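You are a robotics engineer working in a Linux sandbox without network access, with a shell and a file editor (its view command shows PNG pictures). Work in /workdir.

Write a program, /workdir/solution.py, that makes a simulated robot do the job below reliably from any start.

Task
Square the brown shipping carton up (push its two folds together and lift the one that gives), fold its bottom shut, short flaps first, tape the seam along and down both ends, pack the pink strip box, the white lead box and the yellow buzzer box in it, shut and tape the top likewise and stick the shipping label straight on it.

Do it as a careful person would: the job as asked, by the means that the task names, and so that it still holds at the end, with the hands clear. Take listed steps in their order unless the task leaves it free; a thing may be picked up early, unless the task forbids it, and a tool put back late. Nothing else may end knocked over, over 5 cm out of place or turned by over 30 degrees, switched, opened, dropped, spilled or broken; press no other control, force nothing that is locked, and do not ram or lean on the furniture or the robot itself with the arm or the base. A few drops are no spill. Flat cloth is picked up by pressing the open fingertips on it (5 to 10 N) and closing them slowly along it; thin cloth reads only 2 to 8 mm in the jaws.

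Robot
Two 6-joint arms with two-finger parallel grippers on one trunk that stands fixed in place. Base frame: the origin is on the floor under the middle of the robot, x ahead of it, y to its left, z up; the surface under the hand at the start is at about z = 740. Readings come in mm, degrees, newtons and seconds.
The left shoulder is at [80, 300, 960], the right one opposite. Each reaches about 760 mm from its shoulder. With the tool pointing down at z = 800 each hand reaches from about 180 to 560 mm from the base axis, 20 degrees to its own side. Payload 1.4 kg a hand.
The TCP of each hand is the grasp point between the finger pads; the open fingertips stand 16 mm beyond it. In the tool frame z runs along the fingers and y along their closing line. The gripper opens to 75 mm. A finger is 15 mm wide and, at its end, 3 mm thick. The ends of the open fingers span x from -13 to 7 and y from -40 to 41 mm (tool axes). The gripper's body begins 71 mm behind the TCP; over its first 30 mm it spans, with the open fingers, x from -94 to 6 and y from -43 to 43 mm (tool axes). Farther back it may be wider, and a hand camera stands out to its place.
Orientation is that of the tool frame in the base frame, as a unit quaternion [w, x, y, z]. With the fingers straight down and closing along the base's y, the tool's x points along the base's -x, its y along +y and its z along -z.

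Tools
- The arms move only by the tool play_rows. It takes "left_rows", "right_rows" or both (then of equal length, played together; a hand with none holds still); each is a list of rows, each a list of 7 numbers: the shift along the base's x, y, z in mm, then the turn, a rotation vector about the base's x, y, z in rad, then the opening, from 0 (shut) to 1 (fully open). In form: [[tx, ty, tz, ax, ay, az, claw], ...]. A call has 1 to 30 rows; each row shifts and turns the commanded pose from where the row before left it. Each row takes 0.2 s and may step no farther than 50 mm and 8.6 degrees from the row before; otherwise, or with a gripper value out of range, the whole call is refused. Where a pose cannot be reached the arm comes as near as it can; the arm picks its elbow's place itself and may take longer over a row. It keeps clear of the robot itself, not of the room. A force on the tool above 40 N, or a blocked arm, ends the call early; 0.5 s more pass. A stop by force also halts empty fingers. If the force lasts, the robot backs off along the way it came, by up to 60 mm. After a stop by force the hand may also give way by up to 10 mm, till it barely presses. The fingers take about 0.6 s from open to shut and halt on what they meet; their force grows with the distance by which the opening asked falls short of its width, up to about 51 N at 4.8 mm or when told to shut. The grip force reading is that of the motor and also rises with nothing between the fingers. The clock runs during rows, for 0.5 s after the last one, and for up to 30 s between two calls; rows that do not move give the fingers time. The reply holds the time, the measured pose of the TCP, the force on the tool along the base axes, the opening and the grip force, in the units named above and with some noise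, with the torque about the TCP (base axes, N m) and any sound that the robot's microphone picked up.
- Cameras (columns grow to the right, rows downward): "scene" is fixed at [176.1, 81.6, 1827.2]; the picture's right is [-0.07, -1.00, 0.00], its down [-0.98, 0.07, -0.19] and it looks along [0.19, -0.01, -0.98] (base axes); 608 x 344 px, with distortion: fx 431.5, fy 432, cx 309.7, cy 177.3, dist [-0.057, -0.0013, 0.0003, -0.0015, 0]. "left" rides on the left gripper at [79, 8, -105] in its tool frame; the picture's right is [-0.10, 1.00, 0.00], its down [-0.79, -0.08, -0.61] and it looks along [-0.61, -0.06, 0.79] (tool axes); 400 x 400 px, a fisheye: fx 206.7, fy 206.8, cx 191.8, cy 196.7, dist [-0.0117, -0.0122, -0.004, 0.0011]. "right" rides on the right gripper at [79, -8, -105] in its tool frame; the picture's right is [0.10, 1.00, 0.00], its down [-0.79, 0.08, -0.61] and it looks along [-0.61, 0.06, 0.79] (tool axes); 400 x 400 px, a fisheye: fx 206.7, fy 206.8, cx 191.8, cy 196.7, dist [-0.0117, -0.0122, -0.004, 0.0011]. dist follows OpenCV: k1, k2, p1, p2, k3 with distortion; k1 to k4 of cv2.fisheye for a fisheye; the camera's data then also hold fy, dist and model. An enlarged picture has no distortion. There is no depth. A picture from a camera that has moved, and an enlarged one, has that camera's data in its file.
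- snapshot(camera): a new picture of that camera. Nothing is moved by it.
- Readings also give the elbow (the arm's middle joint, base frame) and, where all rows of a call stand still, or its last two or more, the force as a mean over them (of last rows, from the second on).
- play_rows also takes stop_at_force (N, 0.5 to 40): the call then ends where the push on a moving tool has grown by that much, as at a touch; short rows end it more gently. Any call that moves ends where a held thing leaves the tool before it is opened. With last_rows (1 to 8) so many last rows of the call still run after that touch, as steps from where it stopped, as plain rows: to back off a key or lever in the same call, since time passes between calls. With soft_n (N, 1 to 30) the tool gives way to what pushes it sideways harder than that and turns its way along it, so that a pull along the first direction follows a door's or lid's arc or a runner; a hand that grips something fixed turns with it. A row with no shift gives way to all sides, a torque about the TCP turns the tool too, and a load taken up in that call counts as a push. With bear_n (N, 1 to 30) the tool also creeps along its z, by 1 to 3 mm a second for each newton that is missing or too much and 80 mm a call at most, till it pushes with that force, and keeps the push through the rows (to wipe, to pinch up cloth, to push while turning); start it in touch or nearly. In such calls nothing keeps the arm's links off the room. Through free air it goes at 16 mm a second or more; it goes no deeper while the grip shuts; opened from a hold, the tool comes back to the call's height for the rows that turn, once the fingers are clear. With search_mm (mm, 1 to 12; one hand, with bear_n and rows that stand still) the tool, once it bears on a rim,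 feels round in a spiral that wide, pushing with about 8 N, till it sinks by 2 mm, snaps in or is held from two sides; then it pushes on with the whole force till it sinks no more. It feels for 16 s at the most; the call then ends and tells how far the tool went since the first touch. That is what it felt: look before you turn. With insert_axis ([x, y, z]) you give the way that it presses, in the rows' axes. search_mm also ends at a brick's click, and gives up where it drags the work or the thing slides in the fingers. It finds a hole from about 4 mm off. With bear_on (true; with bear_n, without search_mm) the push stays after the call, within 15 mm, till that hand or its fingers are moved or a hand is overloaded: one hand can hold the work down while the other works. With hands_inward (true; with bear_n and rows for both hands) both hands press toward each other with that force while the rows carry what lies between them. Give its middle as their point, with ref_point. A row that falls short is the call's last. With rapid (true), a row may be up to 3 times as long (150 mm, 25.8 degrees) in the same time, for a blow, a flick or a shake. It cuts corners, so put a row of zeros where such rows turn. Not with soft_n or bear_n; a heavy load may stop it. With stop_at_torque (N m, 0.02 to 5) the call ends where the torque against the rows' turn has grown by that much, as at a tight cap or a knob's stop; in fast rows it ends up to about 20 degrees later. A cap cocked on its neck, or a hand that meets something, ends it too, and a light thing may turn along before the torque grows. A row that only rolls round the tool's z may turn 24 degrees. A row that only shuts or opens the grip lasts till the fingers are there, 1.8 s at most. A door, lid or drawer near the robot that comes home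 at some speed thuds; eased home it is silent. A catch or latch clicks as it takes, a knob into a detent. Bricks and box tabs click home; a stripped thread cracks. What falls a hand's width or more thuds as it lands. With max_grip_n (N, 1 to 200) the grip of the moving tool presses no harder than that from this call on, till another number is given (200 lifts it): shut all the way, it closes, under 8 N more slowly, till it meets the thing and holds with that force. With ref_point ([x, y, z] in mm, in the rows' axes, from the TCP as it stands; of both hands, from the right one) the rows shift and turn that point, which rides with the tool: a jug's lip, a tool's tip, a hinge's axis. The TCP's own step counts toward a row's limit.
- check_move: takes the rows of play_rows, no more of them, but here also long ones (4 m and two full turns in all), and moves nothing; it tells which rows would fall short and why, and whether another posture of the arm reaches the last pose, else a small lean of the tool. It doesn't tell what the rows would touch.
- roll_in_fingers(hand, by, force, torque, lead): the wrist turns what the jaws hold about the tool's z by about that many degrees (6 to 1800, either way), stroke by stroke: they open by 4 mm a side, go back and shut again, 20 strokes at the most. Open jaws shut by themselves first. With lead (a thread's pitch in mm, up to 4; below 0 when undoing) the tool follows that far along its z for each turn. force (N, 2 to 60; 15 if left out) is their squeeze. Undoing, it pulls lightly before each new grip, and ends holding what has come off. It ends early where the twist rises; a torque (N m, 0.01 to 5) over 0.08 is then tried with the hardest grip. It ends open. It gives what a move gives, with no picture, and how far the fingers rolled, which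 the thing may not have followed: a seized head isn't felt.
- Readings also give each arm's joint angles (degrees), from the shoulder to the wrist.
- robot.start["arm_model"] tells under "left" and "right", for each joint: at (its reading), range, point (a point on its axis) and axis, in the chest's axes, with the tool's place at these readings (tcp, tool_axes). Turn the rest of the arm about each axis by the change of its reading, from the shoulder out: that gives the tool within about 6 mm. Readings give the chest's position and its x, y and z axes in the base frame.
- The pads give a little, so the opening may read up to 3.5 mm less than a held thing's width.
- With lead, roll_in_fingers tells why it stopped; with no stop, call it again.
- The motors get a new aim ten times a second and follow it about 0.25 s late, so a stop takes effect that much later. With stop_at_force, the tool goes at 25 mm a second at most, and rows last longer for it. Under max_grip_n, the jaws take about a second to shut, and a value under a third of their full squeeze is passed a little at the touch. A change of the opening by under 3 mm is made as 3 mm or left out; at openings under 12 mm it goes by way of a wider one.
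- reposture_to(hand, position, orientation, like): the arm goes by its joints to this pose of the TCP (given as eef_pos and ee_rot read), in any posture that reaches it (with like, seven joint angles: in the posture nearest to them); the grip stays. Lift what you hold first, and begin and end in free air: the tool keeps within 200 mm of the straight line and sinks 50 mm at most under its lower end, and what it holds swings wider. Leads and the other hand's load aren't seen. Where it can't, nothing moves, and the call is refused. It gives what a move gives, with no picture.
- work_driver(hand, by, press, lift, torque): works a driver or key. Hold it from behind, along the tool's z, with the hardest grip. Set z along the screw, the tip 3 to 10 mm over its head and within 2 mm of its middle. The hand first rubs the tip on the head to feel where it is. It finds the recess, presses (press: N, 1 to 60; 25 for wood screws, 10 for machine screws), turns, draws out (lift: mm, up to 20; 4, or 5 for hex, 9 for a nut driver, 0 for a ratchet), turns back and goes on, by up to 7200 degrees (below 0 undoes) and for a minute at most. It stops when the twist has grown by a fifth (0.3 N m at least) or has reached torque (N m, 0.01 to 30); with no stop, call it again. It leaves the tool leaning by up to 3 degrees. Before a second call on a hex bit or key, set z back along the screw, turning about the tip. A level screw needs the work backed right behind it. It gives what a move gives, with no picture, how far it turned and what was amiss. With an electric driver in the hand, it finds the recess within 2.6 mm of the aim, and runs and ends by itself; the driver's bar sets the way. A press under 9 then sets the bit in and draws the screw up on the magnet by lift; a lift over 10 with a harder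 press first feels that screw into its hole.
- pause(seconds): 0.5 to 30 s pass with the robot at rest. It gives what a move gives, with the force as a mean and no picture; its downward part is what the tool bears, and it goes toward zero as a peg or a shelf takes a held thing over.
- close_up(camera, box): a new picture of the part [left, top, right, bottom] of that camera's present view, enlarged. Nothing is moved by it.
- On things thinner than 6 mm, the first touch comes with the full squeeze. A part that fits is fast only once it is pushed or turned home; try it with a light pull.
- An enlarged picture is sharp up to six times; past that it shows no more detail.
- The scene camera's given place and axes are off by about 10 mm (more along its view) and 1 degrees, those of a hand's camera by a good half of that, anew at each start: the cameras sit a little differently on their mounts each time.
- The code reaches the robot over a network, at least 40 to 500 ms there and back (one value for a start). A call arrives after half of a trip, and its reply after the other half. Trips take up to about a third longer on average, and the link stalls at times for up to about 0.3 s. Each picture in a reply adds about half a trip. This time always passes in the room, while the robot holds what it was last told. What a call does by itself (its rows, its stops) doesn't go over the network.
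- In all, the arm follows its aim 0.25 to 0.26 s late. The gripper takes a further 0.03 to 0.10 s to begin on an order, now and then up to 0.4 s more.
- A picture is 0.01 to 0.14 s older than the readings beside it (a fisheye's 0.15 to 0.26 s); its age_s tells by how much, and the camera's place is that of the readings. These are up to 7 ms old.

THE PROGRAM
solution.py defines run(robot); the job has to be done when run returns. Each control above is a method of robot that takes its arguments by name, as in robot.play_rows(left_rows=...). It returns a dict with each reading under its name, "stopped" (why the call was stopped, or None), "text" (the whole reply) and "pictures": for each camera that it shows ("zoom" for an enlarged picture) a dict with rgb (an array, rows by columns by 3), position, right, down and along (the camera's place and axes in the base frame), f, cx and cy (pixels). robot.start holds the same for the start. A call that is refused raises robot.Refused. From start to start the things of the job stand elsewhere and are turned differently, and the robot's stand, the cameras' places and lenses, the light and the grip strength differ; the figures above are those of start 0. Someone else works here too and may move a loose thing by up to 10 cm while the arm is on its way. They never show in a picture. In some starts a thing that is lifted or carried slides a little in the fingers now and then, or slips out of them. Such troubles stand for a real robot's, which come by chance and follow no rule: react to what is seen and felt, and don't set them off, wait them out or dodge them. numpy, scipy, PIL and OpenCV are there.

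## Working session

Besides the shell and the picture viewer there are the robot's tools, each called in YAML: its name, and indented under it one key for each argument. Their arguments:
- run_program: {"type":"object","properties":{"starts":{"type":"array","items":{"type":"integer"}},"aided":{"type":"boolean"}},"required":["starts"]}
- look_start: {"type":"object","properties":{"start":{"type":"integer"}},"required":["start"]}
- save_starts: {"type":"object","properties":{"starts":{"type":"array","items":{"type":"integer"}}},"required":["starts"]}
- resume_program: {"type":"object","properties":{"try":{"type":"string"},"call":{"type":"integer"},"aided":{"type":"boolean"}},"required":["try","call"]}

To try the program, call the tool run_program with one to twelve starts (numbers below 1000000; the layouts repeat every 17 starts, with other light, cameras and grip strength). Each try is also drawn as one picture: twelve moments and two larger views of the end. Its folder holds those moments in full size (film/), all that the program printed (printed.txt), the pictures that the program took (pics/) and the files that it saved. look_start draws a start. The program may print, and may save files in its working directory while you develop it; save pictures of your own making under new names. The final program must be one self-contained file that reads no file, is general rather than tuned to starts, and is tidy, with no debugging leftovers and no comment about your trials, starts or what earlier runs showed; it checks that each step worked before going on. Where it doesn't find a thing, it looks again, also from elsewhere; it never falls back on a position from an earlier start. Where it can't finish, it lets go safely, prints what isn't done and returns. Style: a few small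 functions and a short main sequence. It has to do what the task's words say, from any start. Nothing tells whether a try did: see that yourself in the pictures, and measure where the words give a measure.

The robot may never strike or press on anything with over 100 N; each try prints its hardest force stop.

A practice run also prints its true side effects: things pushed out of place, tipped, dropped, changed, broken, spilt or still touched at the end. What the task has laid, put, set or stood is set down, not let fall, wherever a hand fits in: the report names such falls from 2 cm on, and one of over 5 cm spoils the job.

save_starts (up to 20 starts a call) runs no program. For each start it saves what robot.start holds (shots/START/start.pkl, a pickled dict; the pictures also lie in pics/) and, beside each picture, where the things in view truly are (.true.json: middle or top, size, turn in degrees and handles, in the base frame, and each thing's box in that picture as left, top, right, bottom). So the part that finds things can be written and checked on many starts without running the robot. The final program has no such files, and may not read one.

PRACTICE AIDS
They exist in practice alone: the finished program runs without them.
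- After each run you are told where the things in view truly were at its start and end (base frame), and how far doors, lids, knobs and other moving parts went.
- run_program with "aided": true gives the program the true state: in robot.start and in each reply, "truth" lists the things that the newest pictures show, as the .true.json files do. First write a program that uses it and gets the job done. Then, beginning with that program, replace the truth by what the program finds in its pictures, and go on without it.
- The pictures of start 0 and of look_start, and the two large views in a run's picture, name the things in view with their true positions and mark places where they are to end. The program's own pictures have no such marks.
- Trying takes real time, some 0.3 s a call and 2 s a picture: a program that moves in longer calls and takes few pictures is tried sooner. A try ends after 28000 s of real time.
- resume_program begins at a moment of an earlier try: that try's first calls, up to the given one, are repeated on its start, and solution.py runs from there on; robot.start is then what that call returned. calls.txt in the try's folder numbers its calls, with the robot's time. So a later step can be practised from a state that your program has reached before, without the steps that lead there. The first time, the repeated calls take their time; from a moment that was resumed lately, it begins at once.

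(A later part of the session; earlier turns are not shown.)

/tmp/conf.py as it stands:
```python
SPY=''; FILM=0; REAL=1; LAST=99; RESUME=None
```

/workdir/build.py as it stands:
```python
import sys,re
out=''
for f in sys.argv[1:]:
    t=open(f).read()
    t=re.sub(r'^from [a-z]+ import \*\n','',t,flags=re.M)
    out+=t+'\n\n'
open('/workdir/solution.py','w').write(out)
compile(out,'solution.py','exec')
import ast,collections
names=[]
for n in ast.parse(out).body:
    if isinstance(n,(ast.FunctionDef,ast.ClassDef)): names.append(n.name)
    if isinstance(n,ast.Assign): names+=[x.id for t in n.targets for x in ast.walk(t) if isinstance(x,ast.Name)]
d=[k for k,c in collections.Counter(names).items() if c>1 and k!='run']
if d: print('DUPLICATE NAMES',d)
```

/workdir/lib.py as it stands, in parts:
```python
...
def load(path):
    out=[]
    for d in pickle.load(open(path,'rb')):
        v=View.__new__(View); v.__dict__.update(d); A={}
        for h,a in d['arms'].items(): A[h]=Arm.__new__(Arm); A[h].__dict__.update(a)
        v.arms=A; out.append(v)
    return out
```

```bash
cd /workdir; grep -n "^edge" runs/124_start39/log.txt | cut -c1-120; sed -n '86,97p;133,152p;268,296p' runs/124_start39/log.txt | grep -v score | cut -c1-150; python3 - <<'E'
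import pickle,numpy as np
LAY=pickle.load(open('/workdir/layouts.pkl','rb'))
print([ (n,*LAY[n]['gun'][:2,3].round().astype(int).tolist(),int(np.degrees(np.arctan2(LAY[n]['gun'][1,0],LAY[n]['gun'][0,0])))) for n in range(17)])
E
```

```text
11:edge 230 wall 450 flat [ 373. -200.] -100 err [ 0.3 -2.9] -0.2|gun [ 521. -612.] 12 err [-0.7  3.1] 0.7|label [ 550. 
   #25 t544 slr [ 384.5 -119.3  918. ] yaw -0.6 tip 0 w=84 n=0 f=0 l=-1 r=0 fit 0.33 | off [3.7 0. ] -0.2  tip 1
   #26 t554 slr [ 384.1 -121.1  918. ] yaw -0.2 tip 0 w=82 n=0 f=0 l=-2 r=0 fit 0.31 | off [ 3.3 -1.8] 0.2  tip 1
    short by -1
   short t566 l at [387.2 -58.  905.2] err [3.6 0.2 4.3] 1.1deg F [ 2.  -2.4  2.9] w 0.0
   #27 t572 slr [ 379.1 -121.5  918. ] yaw -0.2 tip 0 w=87 n=0 f=0 l=59 r=0 fit 0.40 | off [3.  1.6] 0.4  tip 0
   #28 t579 slr [ 380.1 -121.9  918. ] yaw -0.5 tip 0 w=87 n=0 f=3 l=59 r=0 fit 0.39 | off [3.8 1.2] -0.0  tip 0
   flap t584 l at [462.5 -19.3 976.3] err [ 2.5 -0.7  1.4] 0.4deg F [-5.6  2.1 -0.8] w 2.7
UNREACHABLE right [ 423.6 -295.2 1012.9] (array([ -11.5,   25.6,   68.9,   95.3,   41.1, -104.6]), np.float64(-7.2585777907747655))
MISHAP the right hand cannot reach its place call 381
UNREACHABLE right [ 460.4 -212.1 1052. ] (array([  1. ,  33.7,  47.1,  97.9,  42.8, -87.8]), np.float64(-9.944422720039697))
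   #29 t603 sr [ 382.7 -121.2  918. ] yaw -0.3 tip 0 w=84 n=-1 f=3 l=61 r=1 fit 0.50 | off [2.1 1.8] 0.0  tip 0
   slid t774 r at [ 413.  -202.2  903. ] err [-0.   7.   2.5] 2.6deg F [ 4.  -2.7  0.7] w 56.1
   #44 t778 slr [392.9 -80.9 918. ] yaw 45.6 tip 0 w=87 n=48 f=45 l=89 r=89 fit 0.42 | off [2.8 1.7] -0.5  tip 0
gun stand (-40, 0, 20) -8 -> 10
   #45 t793 gun [ 521. -612.] 12 err [-0.2  3.4] 0.9 ['s', 'r']
    arrived [-1.7  2.2 -2.2]
   grip t806 r at [ 466.6 -638.2  760.8] err [-1.7  2.2 -2.2] 0.8deg F [ 0.7 -2.2 -0.6] w 21.8
   #46 t825 gun [ 486. -620.] 32 err [-1.2  1.2] 0.2 ['s', 'r']
   #47 t838 gun [ 489. -620.] 32 err [1.6 1.8] -0.4 ['s', 'r']
    arrived [ 1.3 -1.1 -5.7]
   grip t851 r at [ 463.4 -656.6  759. ] err [ 1.  -0.3 -5. ] 0.9deg F [ 7.3 -8.1 -0.4] w 21.9
UNREACHABLE right [ 462.4 -656.3  884. ] (array([-50.6,  73.5,  13.8,  90.7,  14.9,  97.8]), np.float64(-4.2369514623728985))
STOP  [('right', '4', '6.0')] []
STOP  [('right', '1', '6.0')] []
   #48 t861 sl [395.  -83.4 918. ] yaw 46.4 tip 0 w=87 n=47 f=45 l=89 r=89 fit 0.29 | off [ 4.9 -0.7] 0.2  tip 0
ANCHOR right False [ 0.2 -3.3 -0.6 -2.6  2.5 -0.1] time: 873.7
left_eef_pos: [331.6, -7.7, 931.4]
left_ee_rot: [0.261, 0.366, 0.889, -0.084]
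   #88 t1472 slr [392.  -78.2 843. ] yaw 44.9 tip 0 w=92 n=49 f=43 l=89 r=89 fit 0.39 | off [1.7 1.3] -1.0  tip 0
   #89 t1490 gun [ 491. -621.] 30 err [0.5 1.8] 0.1 ['s', 'r']
    arrived [ 0.6 -0.7  2.6]
   grip t1502 r at [ 463.8 -656.8  766.7] err [ 0.5 -0.2  2.7] 0.2deg F [ 0.3 -0.1  0.2] w 21.8
UNREACHABLE right [ 463.4 -656.7  884. ] (array([-50.5,  73.4,  13.8,  90.3,  14.8,  99.5]), np.float64(-2.4438206959748037))
   #90 t1514 sl [392.3 -80.5 843. ] yaw 46.1 tip 0 w=92 n=47 f=42 l=89 r=89 fit 0.32 | off [ 2. -1.] 0.2  tip 0
   #91 t1531 sl [392.3 -82.  843. ] yaw 47.2 tip 0 w=92 n=92 f=89 l=89 r=89 fit 0.15 | off [ 2.2 -2.1] 1.4  tip 0
     ready roller [174.3 -52.4 -21. ] F [-4.6  0.2 -8.1] w 21.8 grip off [-19.1  -1.9  -1.6]
STOP stopped in row 3 (right hand): the arm was blocked; the commanded pose is now the measured one [] []
STOP  [('right', '1', '25.0')] []
STOP  [('right', '1', '26.0')] []
STOP  [('right', '1', '27.0')] []
STOP  [('right', '1', '32.0')] []
STOP  [('right', '1', '39.0')] []
STOP  [('right', '1', '23.0')] []
STOP  [('right', '1', '46.0')] []
STOP  [('right', '1', '26.0')] []
STOP  [('right', '1', '25.0')] []
STOP  [('right', '1', '25.0')] []
STOP  [('right', '1', '24.0')] []
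STOP  [('right', '1', '25.0')] []
STOP  [('right', '1', '24.0')] []
STOP  [('right', '1', '24.0')] []
STOP  [('right', '1', '23.0')] []
STOP  [('right', '1', '23.0')] []
STOP  [('right', '1', '47.0')] []
STOP  [('right', '1', '27.0')] []
STOP  [('right', '1', '26.0')] []
[(0, 542, -391, -10), (1, 537, -466, 0), (2, 615, -549, 22), (3, 552, -467, 10), (4, 542, -467, 6), (5, 538, -605, 12), (6, 494, -476, 10), (7, 381, -492, 3), (8, 483, -482, 0), (9, 331, -492, 25), (10, 464, -455, 13), (11, 394, -476, 10), (12, 478, -503, -2), (13, 323, -478, 3), (14, 479, -562, 4), (15, 344, -436, -2), (16, 344, -576, 10)]
```

```bash
cd /workdir; ls; wc -l fin/*.py; cat d.sh
```

```text
L.py
T.py
b.sh
ba.pkl
ba1.py
ba2.py
ba3.py
build.py
c1.py
c2.py
c3.py
cal3.py
cal4.py
calfit.py
calfit2.py
cand.pkl
ck.py
d.sh
dall.sh
des.py
des2.py
dry.py
dshow.sh
fin
fin_117
fin_119
fin_124
gh.py
k1.py
k2.py
k3.py
k4.py
lay.py
layouts.pkl
layouts.py
legs.py
lg.sh
lib.py
lk.py
m.sh
m1.py
m2.py
m3.py
mont.py
n1.py
n2.py
n3.py
n4.py
off.py
p_-.pkl
p_g.pkl
p_gB.pkl
p_gL.pkl
p_gb.pkl
p_gf.pkl
p_gs.pkl
pics
q1.py
q2.py
q3.py
runs
s1.py
s2.py
s3.py
s4.py
s5.py
s6.py
s7.py
s8.py
shots
show.sh
sm.py
solution.py
src
start0
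sub.py
t1.py
t10.py
t11.py
t12.py
t13.py
t14.py
t15.py
t16.py
t17.py
t18.py
t19.py
t2.py
t3.py
t4.py
t5.py
t6.py
t7.py
t8.py
t9.py
tf.py
tt.py
tv.py
v1.py
v2.py
v3.py
v4.py
v5.py
v6.py
w1.py
w2.py
w3.py
w4.py
w5.py
   108 fin/cal.py
    46 fin/cam.py
    76 fin/carton.py
   117 fin/dev.py
   338 fin/fold.py
   213 fin/handle.py
   123 fin/hands.py
   310 fin/job.py
   136 fin/kin.py
    49 fin/mask.py
    71 fin/plan.py
   260 fin/rig.py
   128 fin/see.py
   126 fin/things.py
   115 fin/track.py
   229 fin/world.py
    22 fin/x1.py
    18 fin/x2.py
  2485 total
# d.sh REAL LAST [run step]
cd /workdir; echo "SPY='$SPY'; FILM=${FILM:-0}; REAL=$1; LAST=$2; RESUME=$([ -n "$3" ] && echo "('$3',$4)" || echo None)" > /tmp/conf.py
python3 build.py fin/{kin,cam,plan,rig,mask,cal,see,things,carton,hands,track,world,handle,fold,job,dev}.py /tmp/conf.py
[ -n "$3" ] && python3 -c "
import pickle; print('resume at call',pickle.load(open('/workdir/runs/$3/ck%02d.pkl'%$4,'rb'))['dev']['n'])"; true
```

```bash
cd /workdir; cat fin/kin.py fin/plan.py fin/rig.py
```

```text
import copy
import itertools
import re
from collections import namedtuple
from contextlib import suppress
from functools import partial
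import numpy as np
import cv2
from scipy.ndimage import gaussian_filter1d
from scipy.optimize import minimize
from scipy.sparse import coo_matrix
from scipy.sparse.csgraph import connected_components
from scipy.spatial.distance import cdist
from scipy.spatial.transform import Rotation

X, Y, Z = np.eye(3)
SIDE = {'left': 1, 'right': -1}
DOWN = np.diag([-1.0, 1.0, -1.0])
JOINT_LOW = np.array([-140, -88, 16, -88, -88, -118.0])
JOINT_HIGH = np.array([140, 118, 175, 88, 88, 118.0])
WRIST_IN_TOOL = np.array([-44.0, 0.0, -166.3])
UPPER_ARM, FOREARM, FOREARM_BEND, WRIST_LINK = 264.0, 252.25, np.radians(13.77), 74.0


def vec(*values):
    return np.array(values, float)


def unit(v):
    return np.asarray(v, float) / np.linalg.norm(v)


def units(rows):
    return rows / np.maximum(np.linalg.norm(rows, axis=-1, keepdims=True), 1e-9)


def turn(axis, degrees):
    """Rotation matrix about an axis."""
    return cv2.Rodrigues(unit(axis) * np.radians(degrees))[0]


def rotvec(R):
    return Rotation.from_matrix(R).as_rotvec()


def pose(p=(0, 0, 0), R=np.eye(3)):
    T = np.eye(4)
    T[:3, :3], T[:3, 3] = R, p
    return T


def nudge(x):
    """Pose from a shift in mm and a rotation vector in degrees."""
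    return pose(x[:3], cv2.Rodrigues(np.radians(x[3:6]))[0])


def inv(T):
    return pose(-T[:3, :3].T @ T[:3, 3], T[:3, :3].T)


def apply(T, points):
    return np.asarray(points, float) @ T[:3, :3].T + T[:3, 3]


def shifted(T, by):
    return pose(T[:3, 3] + by, T[:3, :3])


def about(point, axis, degrees):
    """Motion that turns about a line through a point."""
    R = turn(axis, degrees)
    return pose(point - R @ point, R)


def axes(z, x=None, y=None):
    """Tool orientation from the finger direction z and roughly one more axis."""
    z = unit(z)
    y = unit(np.cross(z, x)) if y is None else unit(y - z * np.dot(y, z))
    return np.column_stack([np.cross(y, z), y, z])


def blend(A, B, s):
    R = cv2.Rodrigues(s * rotvec(B[:3, :3] @ A[:3, :3].T))[0] @ A[:3, :3]
    return pose(A[:3, 3] + s * (B[:3, 3] - A[:3, 3]), R)


def gap(A, B):
    """Distance in mm and angle in degrees between two poses."""
    return np.linalg.norm(A[:3, 3] - B[:3, 3]), np.degrees(np.linalg.norm(rotvec(B[:3, :3] @ A[:3, :3].T)))


def arm_base(hand):
    return vec(60, 300 * SIDE[hand], 960)


def chain(hand, q):
    """Tool pose, joint points and joint axes for the joint angles q (degrees)."""
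    slew = turn(Z, q[0])
    out, across = slew @ X, slew @ Y
    lean = np.radians([q[1], q[1] + q[2], q[1] + q[2] + q[3]]) - [0, FOREARM_BEND, 0]
    points = [arm_base(hand), arm_base(hand) + 20 * out]
    for length, a in zip((UPPER_ARM, FOREARM, WRIST_LINK), lean):
        points.append(points[-1] + length * (np.sin(a) * out + np.cos(a) * Z))
    pitched = slew @ turn(Y, q[1] + q[2] + q[3] - 180)
    R = pitched @ turn(X, q[4]) @ DOWN @ turn(Z, q[5])
    T = pose(points[-1] - R @ WRIST_IN_TOOL, R)
    return T, np.array(points + points[-1:]), np.array([Z, across, across, across, pitched @ X, R[:, 2]])


def joints_for(hand, T):
    """Joint angles (degrees) of a tool pose, and how many degrees they keep from their ends."""
    R = T[:3, :3]
    wrist = apply(T, WRIST_IN_TOOL) - arm_base(hand)
    slew = np.arctan2(wrist[1], wrist[0])
    out, across = vec(np.cos(slew), np.sin(slew), 0), vec(-np.sin(slew), np.cos(slew), 0)
    swing = np.arcsin(np.clip(R[:, 2] @ across, -1, 1))
    pitch = np.arctan2(R[:, 2] @ out, R[2, 2]) % (2 * np.pi)
    r, z = wrist @ out - 20 - WRIST_LINK * np.sin(pitch), wrist[2] - WRIST_LINK * np.cos(pitch)
    c = (r * r + z * z - UPPER_ARM ** 2 - FOREARM ** 2) / (2 * UPPER_ARM * FOREARM)
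    bend = np.arccos(np.clip(c, -1, 1))
    shoulder = np.arctan2(r, z) - np.arctan2(FOREARM * np.sin(bend), UPPER_ARM + FOREARM * np.cos(bend))
    elbow = bend + FOREARM_BEND
    hinge = -np.cos(pitch) * out + np.sin(pitch) * Z
    roll = np.arctan2(hinge @ R[:, 1], -hinge @ R[:, 0])
    q = np.degrees([slew, shoulder, elbow, pitch - shoulder - elbow, swing, roll])
    return q, min((q - JOINT_LOW).min(), (JOINT_HIGH - q).min()) - 100 * max(0.0, c - 1)


def read_pose(reply, hand):
    w, x, y, z = reply[hand + '_ee_rot']
    return pose(reply[hand + '_eef_pos'], Rotation.from_quat([x, y, z, w]).as_matrix())


def read_joints(reply, hand):
    a, s = reply[hand + '_joint angles'], SIDE[hand]
    return vec(-s * a[0], a[1], a[3], a[4], s * (a[5] - 90), -s * a[6])
from kin import *

TABLE = 740.0
FIXED = [(pose((0, 0, TABLE - 200)), (2000, 2000, 200)), (pose((0, 0, 672)), (182, 430, 200)),
         (pose((60, 300, 900)), (62, 62, 85)), (pose((60, -300, 900)), (62, 62, 85)), (pose((-40, 0, 1300)), (40, 70, 500))]


def balls(hand, q, width, held=()):
    """Spheres (x, y, z, radius) that cover the hand, the forearm and what the hand holds."""
    T, points, _ = chain(hand, q)
    finger = [(-3, 2, 9, 8), (-7, 6, -12, 13), (-10, 12, -38, 17), (-38, 10, -45, 15), (-10, 24, -72, 20), (-72, 16, -72, 20)]
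    own = [(x, s * (y + width / 2), z, r) for x, y, z, r in finger for s in (1, -1)]
    own += [(x, y, -86, 21) for x in (-9, -44, -79) for y in (-28, 28)]
    own += [(79, 8 * SIDE[hand], -105, 22), (38, 0, -118, 14), (-44, 0, -130, 38), (-85, 0, -125, 26)]
    own = np.array(own + list(held), float)
    own[:, :3] = apply(T, own[:, :3])
    arm = [np.r_[points[4], 40]] + [np.r_[points[3] + s * (points[2] - points[3]), 40] for s in (0, 0.25, 0.5, 0.75, 1)]
    return np.vstack([own, arm])


def whole_arm(hand, T, width, held=()):
    """Spheres that also cover the upper arm, for the other arm to keep clear of."""
    q = joints_for(hand, T)[0]
    points = chain(hand, q)[1]
    return np.vstack([balls(hand, q, width, held)] + [np.r_[points[1] + s * (points[2] - points[1]), 40] for s in (0, 0.25, 0.5, 0.75)])


def clearance(spheres, blocks, others=None):
    """Least distance of spheres from blocks (pose, half sizes) and from other spheres."""
    least = np.inf
    for T, half in blocks:
        d = np.abs((spheres[:, :3] - T[:3, 3]) @ T[:3, :3]) - half
        least = min(least, (np.linalg.norm(d.clip(0), axis=1) + d.max(1).clip(None, 0) - spheres[:, 3]).min())
    if others is not None:
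        apart = np.linalg.norm(spheres[:, None, :3] - others[:, :3], axis=2) - spheres[:, 3:] - others[:, 3]
        least = min(least, apart.min() - 10)
    return least


def plan_path(start, goal, shape, room, want=22.0):
    """Joint angles from start to goal that keep shape(q) clear by room(spheres), with as few bends as needed."""
    ends = [(shape(q), room(shape(q))) for q in (start, goal)]

    def steps(a, b):
        return np.linspace(a, b, int(np.abs(b - a).max() / 3) + 2)[1:]

    def slack(way, floor):
        least = 0.0
        for q in way[np.argsort(np.arange(len(way)) * 0.618 % 1)]:
            s = shape(q)
            need = min([want] + [free - 2 + 0.12 * np.abs(s - end).max() for end, free in ends])
            least = min(least, room(s) - need)
            if least <= floor:
                break
        return least
    random = np.random.default_rng(0)
    high = vec((start[0] + goal[0]) / 2, -5, 80, 50, 0, (start[5] + goal[5]) / 2)
    best, score = None, -np.inf
    for k in range(500):
        shares = [(), (0.5,), (0.15, 0.85)][min(k, 1 + k % 2)]
        lift, wide = random.uniform(0, min(1, 0.15 + k / 60)), min(35, 4 + k / 6)
        vias = [start + s * (goal - start) for s in shares]
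        vias = [np.clip(q + lift * (high - q) + random.normal(0, wide, 6) * (1, .6, .8, 1, 1, 1), JOINT_LOW + 6, JOINT_HIGH - 6) for q in vias]
        corners = [start] + vias + [goal]
        way = np.vstack([steps(a, b) for a, b in zip(corners, corners[1:])])
        free = slack(way, score)
        if free > score:
            best, score = way, free
        if score >= 0:
            break
    return best, score
from kin import *
from cam import *
from plan import *

JOINT_LAG = vec(0.3, 1.0, 0.9, 0.7, 0.9, 0.6)
JOINT_GIVE = vec(0.06, 0.085, 0.06, 0.42, 0.65, 0.5)
JOINT_SPRING = np.radians(vec(80, 80, 80, 10, 10, 10))
MOST_TRIM = vec(3.5, 3.5, 3.5, 14, 14, 8)
TIP = vec(-3, 0, 16)


class Failed(Exception):
    """A step of the job did not work."""


def check(fine, what):
    if not fine:
        raise Failed(what)


def weight_torques(hand, q):
    """Rough torque (N m) of the arm's own weight about each joint."""
    T, points, directions = chain(hand, q)
    masses = vec(1.3, 0.9, 0.45, 0.35, 0.55, 0.1)
    places = np.vstack([(points[1:4] + points[2:5]) / 2, apply(T, [(-44, 0, -150), (-44, 0, -90), (70, 0, -110)])])
    first = [0, 0, 1, 2, 3, 4]
    moments = np.array([masses[k:] @ (places[k:] - points[j]) for j, k in enumerate(first)])
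    return 0.00981 * (moments[:, 0] * directions[:, 1] - moments[:, 1] * directions[:, 0])


class Arm:
    """One arm: its calibration, its aim, the push it keeps up and what was last commanded."""

    def __init__(self, hand, reply):
        self.hand = hand
        self.offset, self.mount = np.zeros(6), np.eye(4)
        self.claw = min(1.0, reply[hand + '_grip_width'] / 75)
        self.least_width, self.adrift = 0.0, False
        self.carry(None)
        self.read(reply)
        self.rest_here(reply)

    def carry(self, name, grip=np.eye(4), spheres=(), weight=0.0, middle=(0, 0, 0), point=None):
        """Note what the hand holds with this grip: spheres round it, its weight, its middle and its working point."""
        back = inv(grip)
        self.load, self.hold, self.held = name, grip, [(*apply(back, sphere[:3]), sphere[3]) for sphere in spheres]
        self.weight, self.weight_at, self.point = weight, apply(back, middle), TIP if point is None else apply(back, point)

    def rest_here(self, reply):
        """At the start and after a stop, the commanded pose is the measured one."""
        self.sent = read_pose(reply, self.hand)
        self.push, self.lead, self.trim = np.zeros(3), np.zeros(6), np.zeros(6)
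        self.aim = self.at()

    def read(self, reply):
        self.q = read_joints(reply, self.hand)
        self.width, self.force = reply[self.hand + '_grip_width'], np.array(reply[self.hand + '_wrist_force'])

    def error(self, q):
        return self.offset + JOINT_GIVE * weight_torques(self.hand, q)

    def strain(self):
        """Degrees by which the joints trail their command beyond friction."""
        trail = joints_for(self.hand, self.sent)[0] - self.q
        return trail - np.clip(trail, -JOINT_LAG, JOINT_LAG)

    def at(self):
        """Where the tool truly is."""
        return chain(self.hand, self.q + self.error(self.q) - JOINT_GIVE * JOINT_SPRING * self.strain())[0]

    def motor_joints(self, T):
        q = joints_for(self.hand, T)[0]
        return q - self.error(q)

    def margin(self, T):
        q, free = joints_for(self.hand, T)
        q = q - self.offset
        return min((q - JOINT_LOW).min(), (JOINT_HIGH - q).min()) + min(0.0, free + 2)

    def effort(self, q, push):
        """Extra joint angles that make the tool push with this force and bear its load."""
        T, points, directions = chain(self.hand, q)
        moments = np.cross(apply(T, self.point) - points, push) + np.cross(apply(T, self.weight_at) - points, self.weight * Z)
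        return (moments * directions).sum(1) / 1000 * (1 / JOINT_SPRING + JOINT_GIVE)

    def command(self, T, push):
        """The pose to command, led a little so that joint friction does not leave the tool behind."""
        q = self.motor_joints(T)
        self.lead = np.clip(self.lead + np.clip(4 * (q - self.motor_joints(self.aim)), -1.2, 1.2), -JOINT_LAG, JOINT_LAG)
        self.aim, self.push = T, push
        return self.pose_for(q + self.lead + self.trim + self.effort(q, push))

    def pose_for(self, q):
        return chain(self.hand, np.clip(q, JOINT_LOW + 0.7, JOINT_HIGH - 0.7))[0]

    def row(self, T):
        step = np.r_[T[:3, 3] - self.sent[:3, 3], rotvec(T[:3, :3] @ self.sent[:3, :3].T), self.claw]
        self.sent, self.least_width = T, 0.0 if self.claw else self.least_width
        return step.tolist()


class Rig:
    def __init__(self, robot):
        self.robot, self.reply = robot, robot.start
        self.arms = {hand: Arm(hand, robot.start) for hand in SIDE}
        self.blocks, self.things, self.scene_shift = {}, {}, np.eye(4)
        self.moved = self.corners_bent = False
        self.scene = self.edge = self.wall = self.carton = self.last_seen = self.gun_home = None

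    def take(self, reply):
        self.reply = reply
        for arm in self.arms.values():
            arm.read(reply)

    def send(self, commands, **options):
        """Play commanded poses, one a row; steps that are too long for a row are split. Tells whether nothing stopped them."""
        fine = {h: [self.arms[h].sent] for h in commands}
        for goals in zip(*commands.values()):
            starts = [poses[-1] for poses in fine.values()]
            parts = int(max(max(gap(a, b) / vec(48, 8.3)) for a, b in zip(starts, goals))) + 1
            for poses, a, b in zip(fine.values(), starts, goals):
                poses += [blend(a, b, (k + 1) / parts) for k in range(parts)]
        for i in range(1, len(poses), 30):
            self.take(self.robot.play_rows(**{h + '_rows': [self.arms[h].row(T) for T in fine[h][i:i + 30]] for h in fine}, **options))
            stop, self.moved = self.reply['stopped'] or '', True
            short = re.findall(r'(left|right) hand out of reach.*?row (\d+).*?short by ([\d.]+)', self.reply['text'])
            slipped = [h for h, arm in self.arms.items() if arm.width < arm.least_width]
            log('STOP', stop, short, slipped) if stop or short or slipped else 0  #D
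            if 'left the tool' in stop and not slipped:
                row = min(i + int(re.search(r'row (\d+)', stop)[1]), len(poses) - 1)
                rest = {h: fine[h][row:] if h in fine else [arm.sent] * (len(poses) - row) for h, arm in self.arms.items()}
                for h, arm in self.arms.items():
                    arm.sent = read_pose(self.reply, h)
                return self.send(rest, **options)
            for arm in self.arms.values() if stop else ():
                arm.rest_here(self.reply)
            check(not slipped, 'something slipped out of the fingers')
            if stop:
                return False
            if short:
                row = i + int(short[0][1])
                for h in fine:
                    self.arms[h].sent = fine[h][row - 1]
                for h, _, missing in short:
                    before, aim = fine[h][row - 2:row]
                    self.arms[h].sent, self.arms[h].adrift = blend(aim, before, min(1, float(missing) / max(1, gap(aim, before)[0]))), True
                return row < len(poses) and self.send({h: fine[h][row:] for h in fine}, **options)
        return True

    def anchor(self, hand):
        """After a row that fell short the commanded pose is not known; this sets it anew, in free air."""
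        arm = self.arms[hand]
        x, y, z, w = Rotation.from_matrix(arm.sent[:3, :3]).as_quat()
        with suppress(self.robot.Refused):
            self.take(self.robot.reposture_to(hand=hand, position=arm.sent[:3, 3].tolist(), orientation=[w, x, y, z], like=list(self.reply[hand + '_joint angles'])))
            arm.adrift = False
        log('ANCHOR', hand, arm.adrift, joints_for(hand, arm.sent)[0] - arm.q, self.reply['text'][:200])  #D

    def move(self, paths, claw=None, push=None, speed=100.0, spin=25.0, rest=0, **options):
        """Both hands pass their poses together, at mm and degrees a second at most, and build up a push."""
        size = max(len(p) if isinstance(p, list) else 1 for p in paths.values())

        def spread(first, values):
            values = [first] + (values if isinstance(values, list) else [values])
            return values + values[-1:] * (size + 1 - len(values))
        pushes = {h: spread(self.arms[h].push, (push or {}).get(h, self.arms[h].push)) for h in paths}
        paths = {h: spread(self.arms[h].aim, p) for h, p in paths.items()}
        seconds = [max(max(*(gap(paths[h][k], paths[h][k + 1]) / vec(speed, spin)),
                           np.linalg.norm(pushes[h][k + 1] - pushes[h][k]) / 20, 1e-4) for h in paths) for k in range(size)]
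        clock = np.r_[0, np.cumsum(seconds)]
        marks = np.interp(np.linspace(0, clock[-1], int(np.ceil(clock[-1] / 0.2)) + 1)[1:], clock, np.arange(size + 1))
        marks = [(min(int(m), size - 1), m - min(int(m), size - 1)) for m in list(marks) + [size] * rest]
        commands = {}
        for h, p in paths.items():
            arm, f = self.arms[h], pushes[h]
            arm.claw = (claw or {}).get(h, arm.claw)
            poses = [blend(p[k], p[k + 1], s) for k, s in marks]
            worst = min(poses, key=arm.margin)
            log('UNREACHABLE', h, worst[:3, 3], joints_for(h, worst)) if arm.margin(worst) < 0 else 0  #D
            check(arm.margin(worst) > min(0, arm.margin(arm.aim)) - 9, 'the %s hand cannot reach its place' % h)
            commands[h] = [arm.command(T, f[k] + s * (f[k + 1] - f[k])) for T, (k, s) in zip(poses, marks)]
        return self.send(commands, **options)

    def room(self, hand, skip=()):
        """A function that tells how far spheres of this arm keep from everything known."""
        other = self.arms['left' if hand == 'right' else 'right']
        others = whole_arm(other.hand, other.aim, other.width, other.held)
        blocks = FIXED + [b for name, b in self.blocks.items() if name not in skip]
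        return lambda spheres: clearance(spheres, blocks, others)

    def travel(self, hand, goal, claw=None, speed=170, spin=35):
        """A planned move through free air."""
        arm = self.arms[hand]
        width = max(arm.width, 75 * (claw or 0))
        way, free = plan_path(joints_for(hand, arm.aim)[0], joints_for(hand, goal)[0], lambda q: balls(hand, q, width, arm.held), self.room(hand))
        log('TIGHT', hand, free, goal[:3, 3]) if free < 0 else 0  #D
        if self.move({hand: [chain(hand, q)[0] for q in way]}, None if claw is None else {hand: claw}, speed=speed, spin=spin) and arm.adrift:
            self.anchor(hand)

    def settle(self, *hands, within=2.0, tries=3):
        """Small corrections in free air until the tools are at their aims."""
        for _ in range(tries):
            commands = {}
            for h in hands:
                arm = self.arms[h]
                if np.linalg.norm(apply(arm.at(), arm.point) - apply(arm.aim, arm.point)) > within:
                    goal = arm.motor_joints(arm.aim)
                    held = arm.trim + arm.effort(goal, arm.push)
                    miss, pull = goal - arm.q, joints_for(h, arm.sent)[0] - held - arm.q
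                    way = np.sign(miss)
                    lead = way * np.clip(way * pull, 0.7 * JOINT_LAG, 3 * JOINT_LAG)
                    arm.lead = np.where(np.abs(miss) > 0.15, lead, pull - miss)
                    commands[h] = [arm.pose_for(goal + arm.lead + held)]
            if not commands:
                break
            self.send(commands)

    def firm(self, paths, push=None, bearing=None, limit=1.0, **options):
        """Like move, but after each pose the command is led by what the tools lag, except along a bearing direction."""
        for goals in zip(*paths.values()):
            if not self.move(dict(zip(paths, goals)), push=push, **options):
                return False
            for h in paths:
                arm, free = self.arms[h], (bearing or {}).get(h, np.zeros(3))
                off = apply(arm.at(), arm.point) - apply(arm.aim, arm.point)
                miss = arm.motor_joints(shifted(arm.aim, free * (free @ off))) - arm.q
                arm.trim = np.clip(arm.trim + 0.8 * (miss - np.clip(miss, -0.3, 0.3)), -limit * MOST_TRIM, limit * MOST_TRIM)
        return True

    def relax(self, *hands):
        for h in hands:
            self.arms[h].trim = np.zeros(6)

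    def grip(self, claw, **options):
        for h, opening in claw.items():
            self.arms[h].claw = opening
        return self.send({h: [self.arms[h].sent] for h in claw}, **options)

    def look(self, camera, box=None):
        """A picture, taken at rest, with the camera's corrected pose."""
        if self.moved and camera in self.arms:
            self.take(self.robot.pause(seconds=0.5))
            self.moved = False
        if box is None:
            reply = self.robot.snapshot(camera=camera)
        else:
            reply = self.robot.close_up(camera=camera, box=[int(b) for b in box])
        view = View(reply['pictures'][camera if box is None else 'zoom'])
        view.camera, view.given = camera, view.T
        view.arms = {h: copy.copy(arm) for h, arm in self.arms.items()}
        view.truth, view.time = reply.get('truth'), self.reply['time']  #D
        self.correct(view)
        return view

    def correct(self, view):
        if view.camera in view.arms:
            arm = view.arms[view.camera]
            view.T = arm.at() @ inv(chain(arm.hand, arm.q)[0]) @ view.given @ arm.mount
        else:
            view.T = self.scene_shift @ view.given
```

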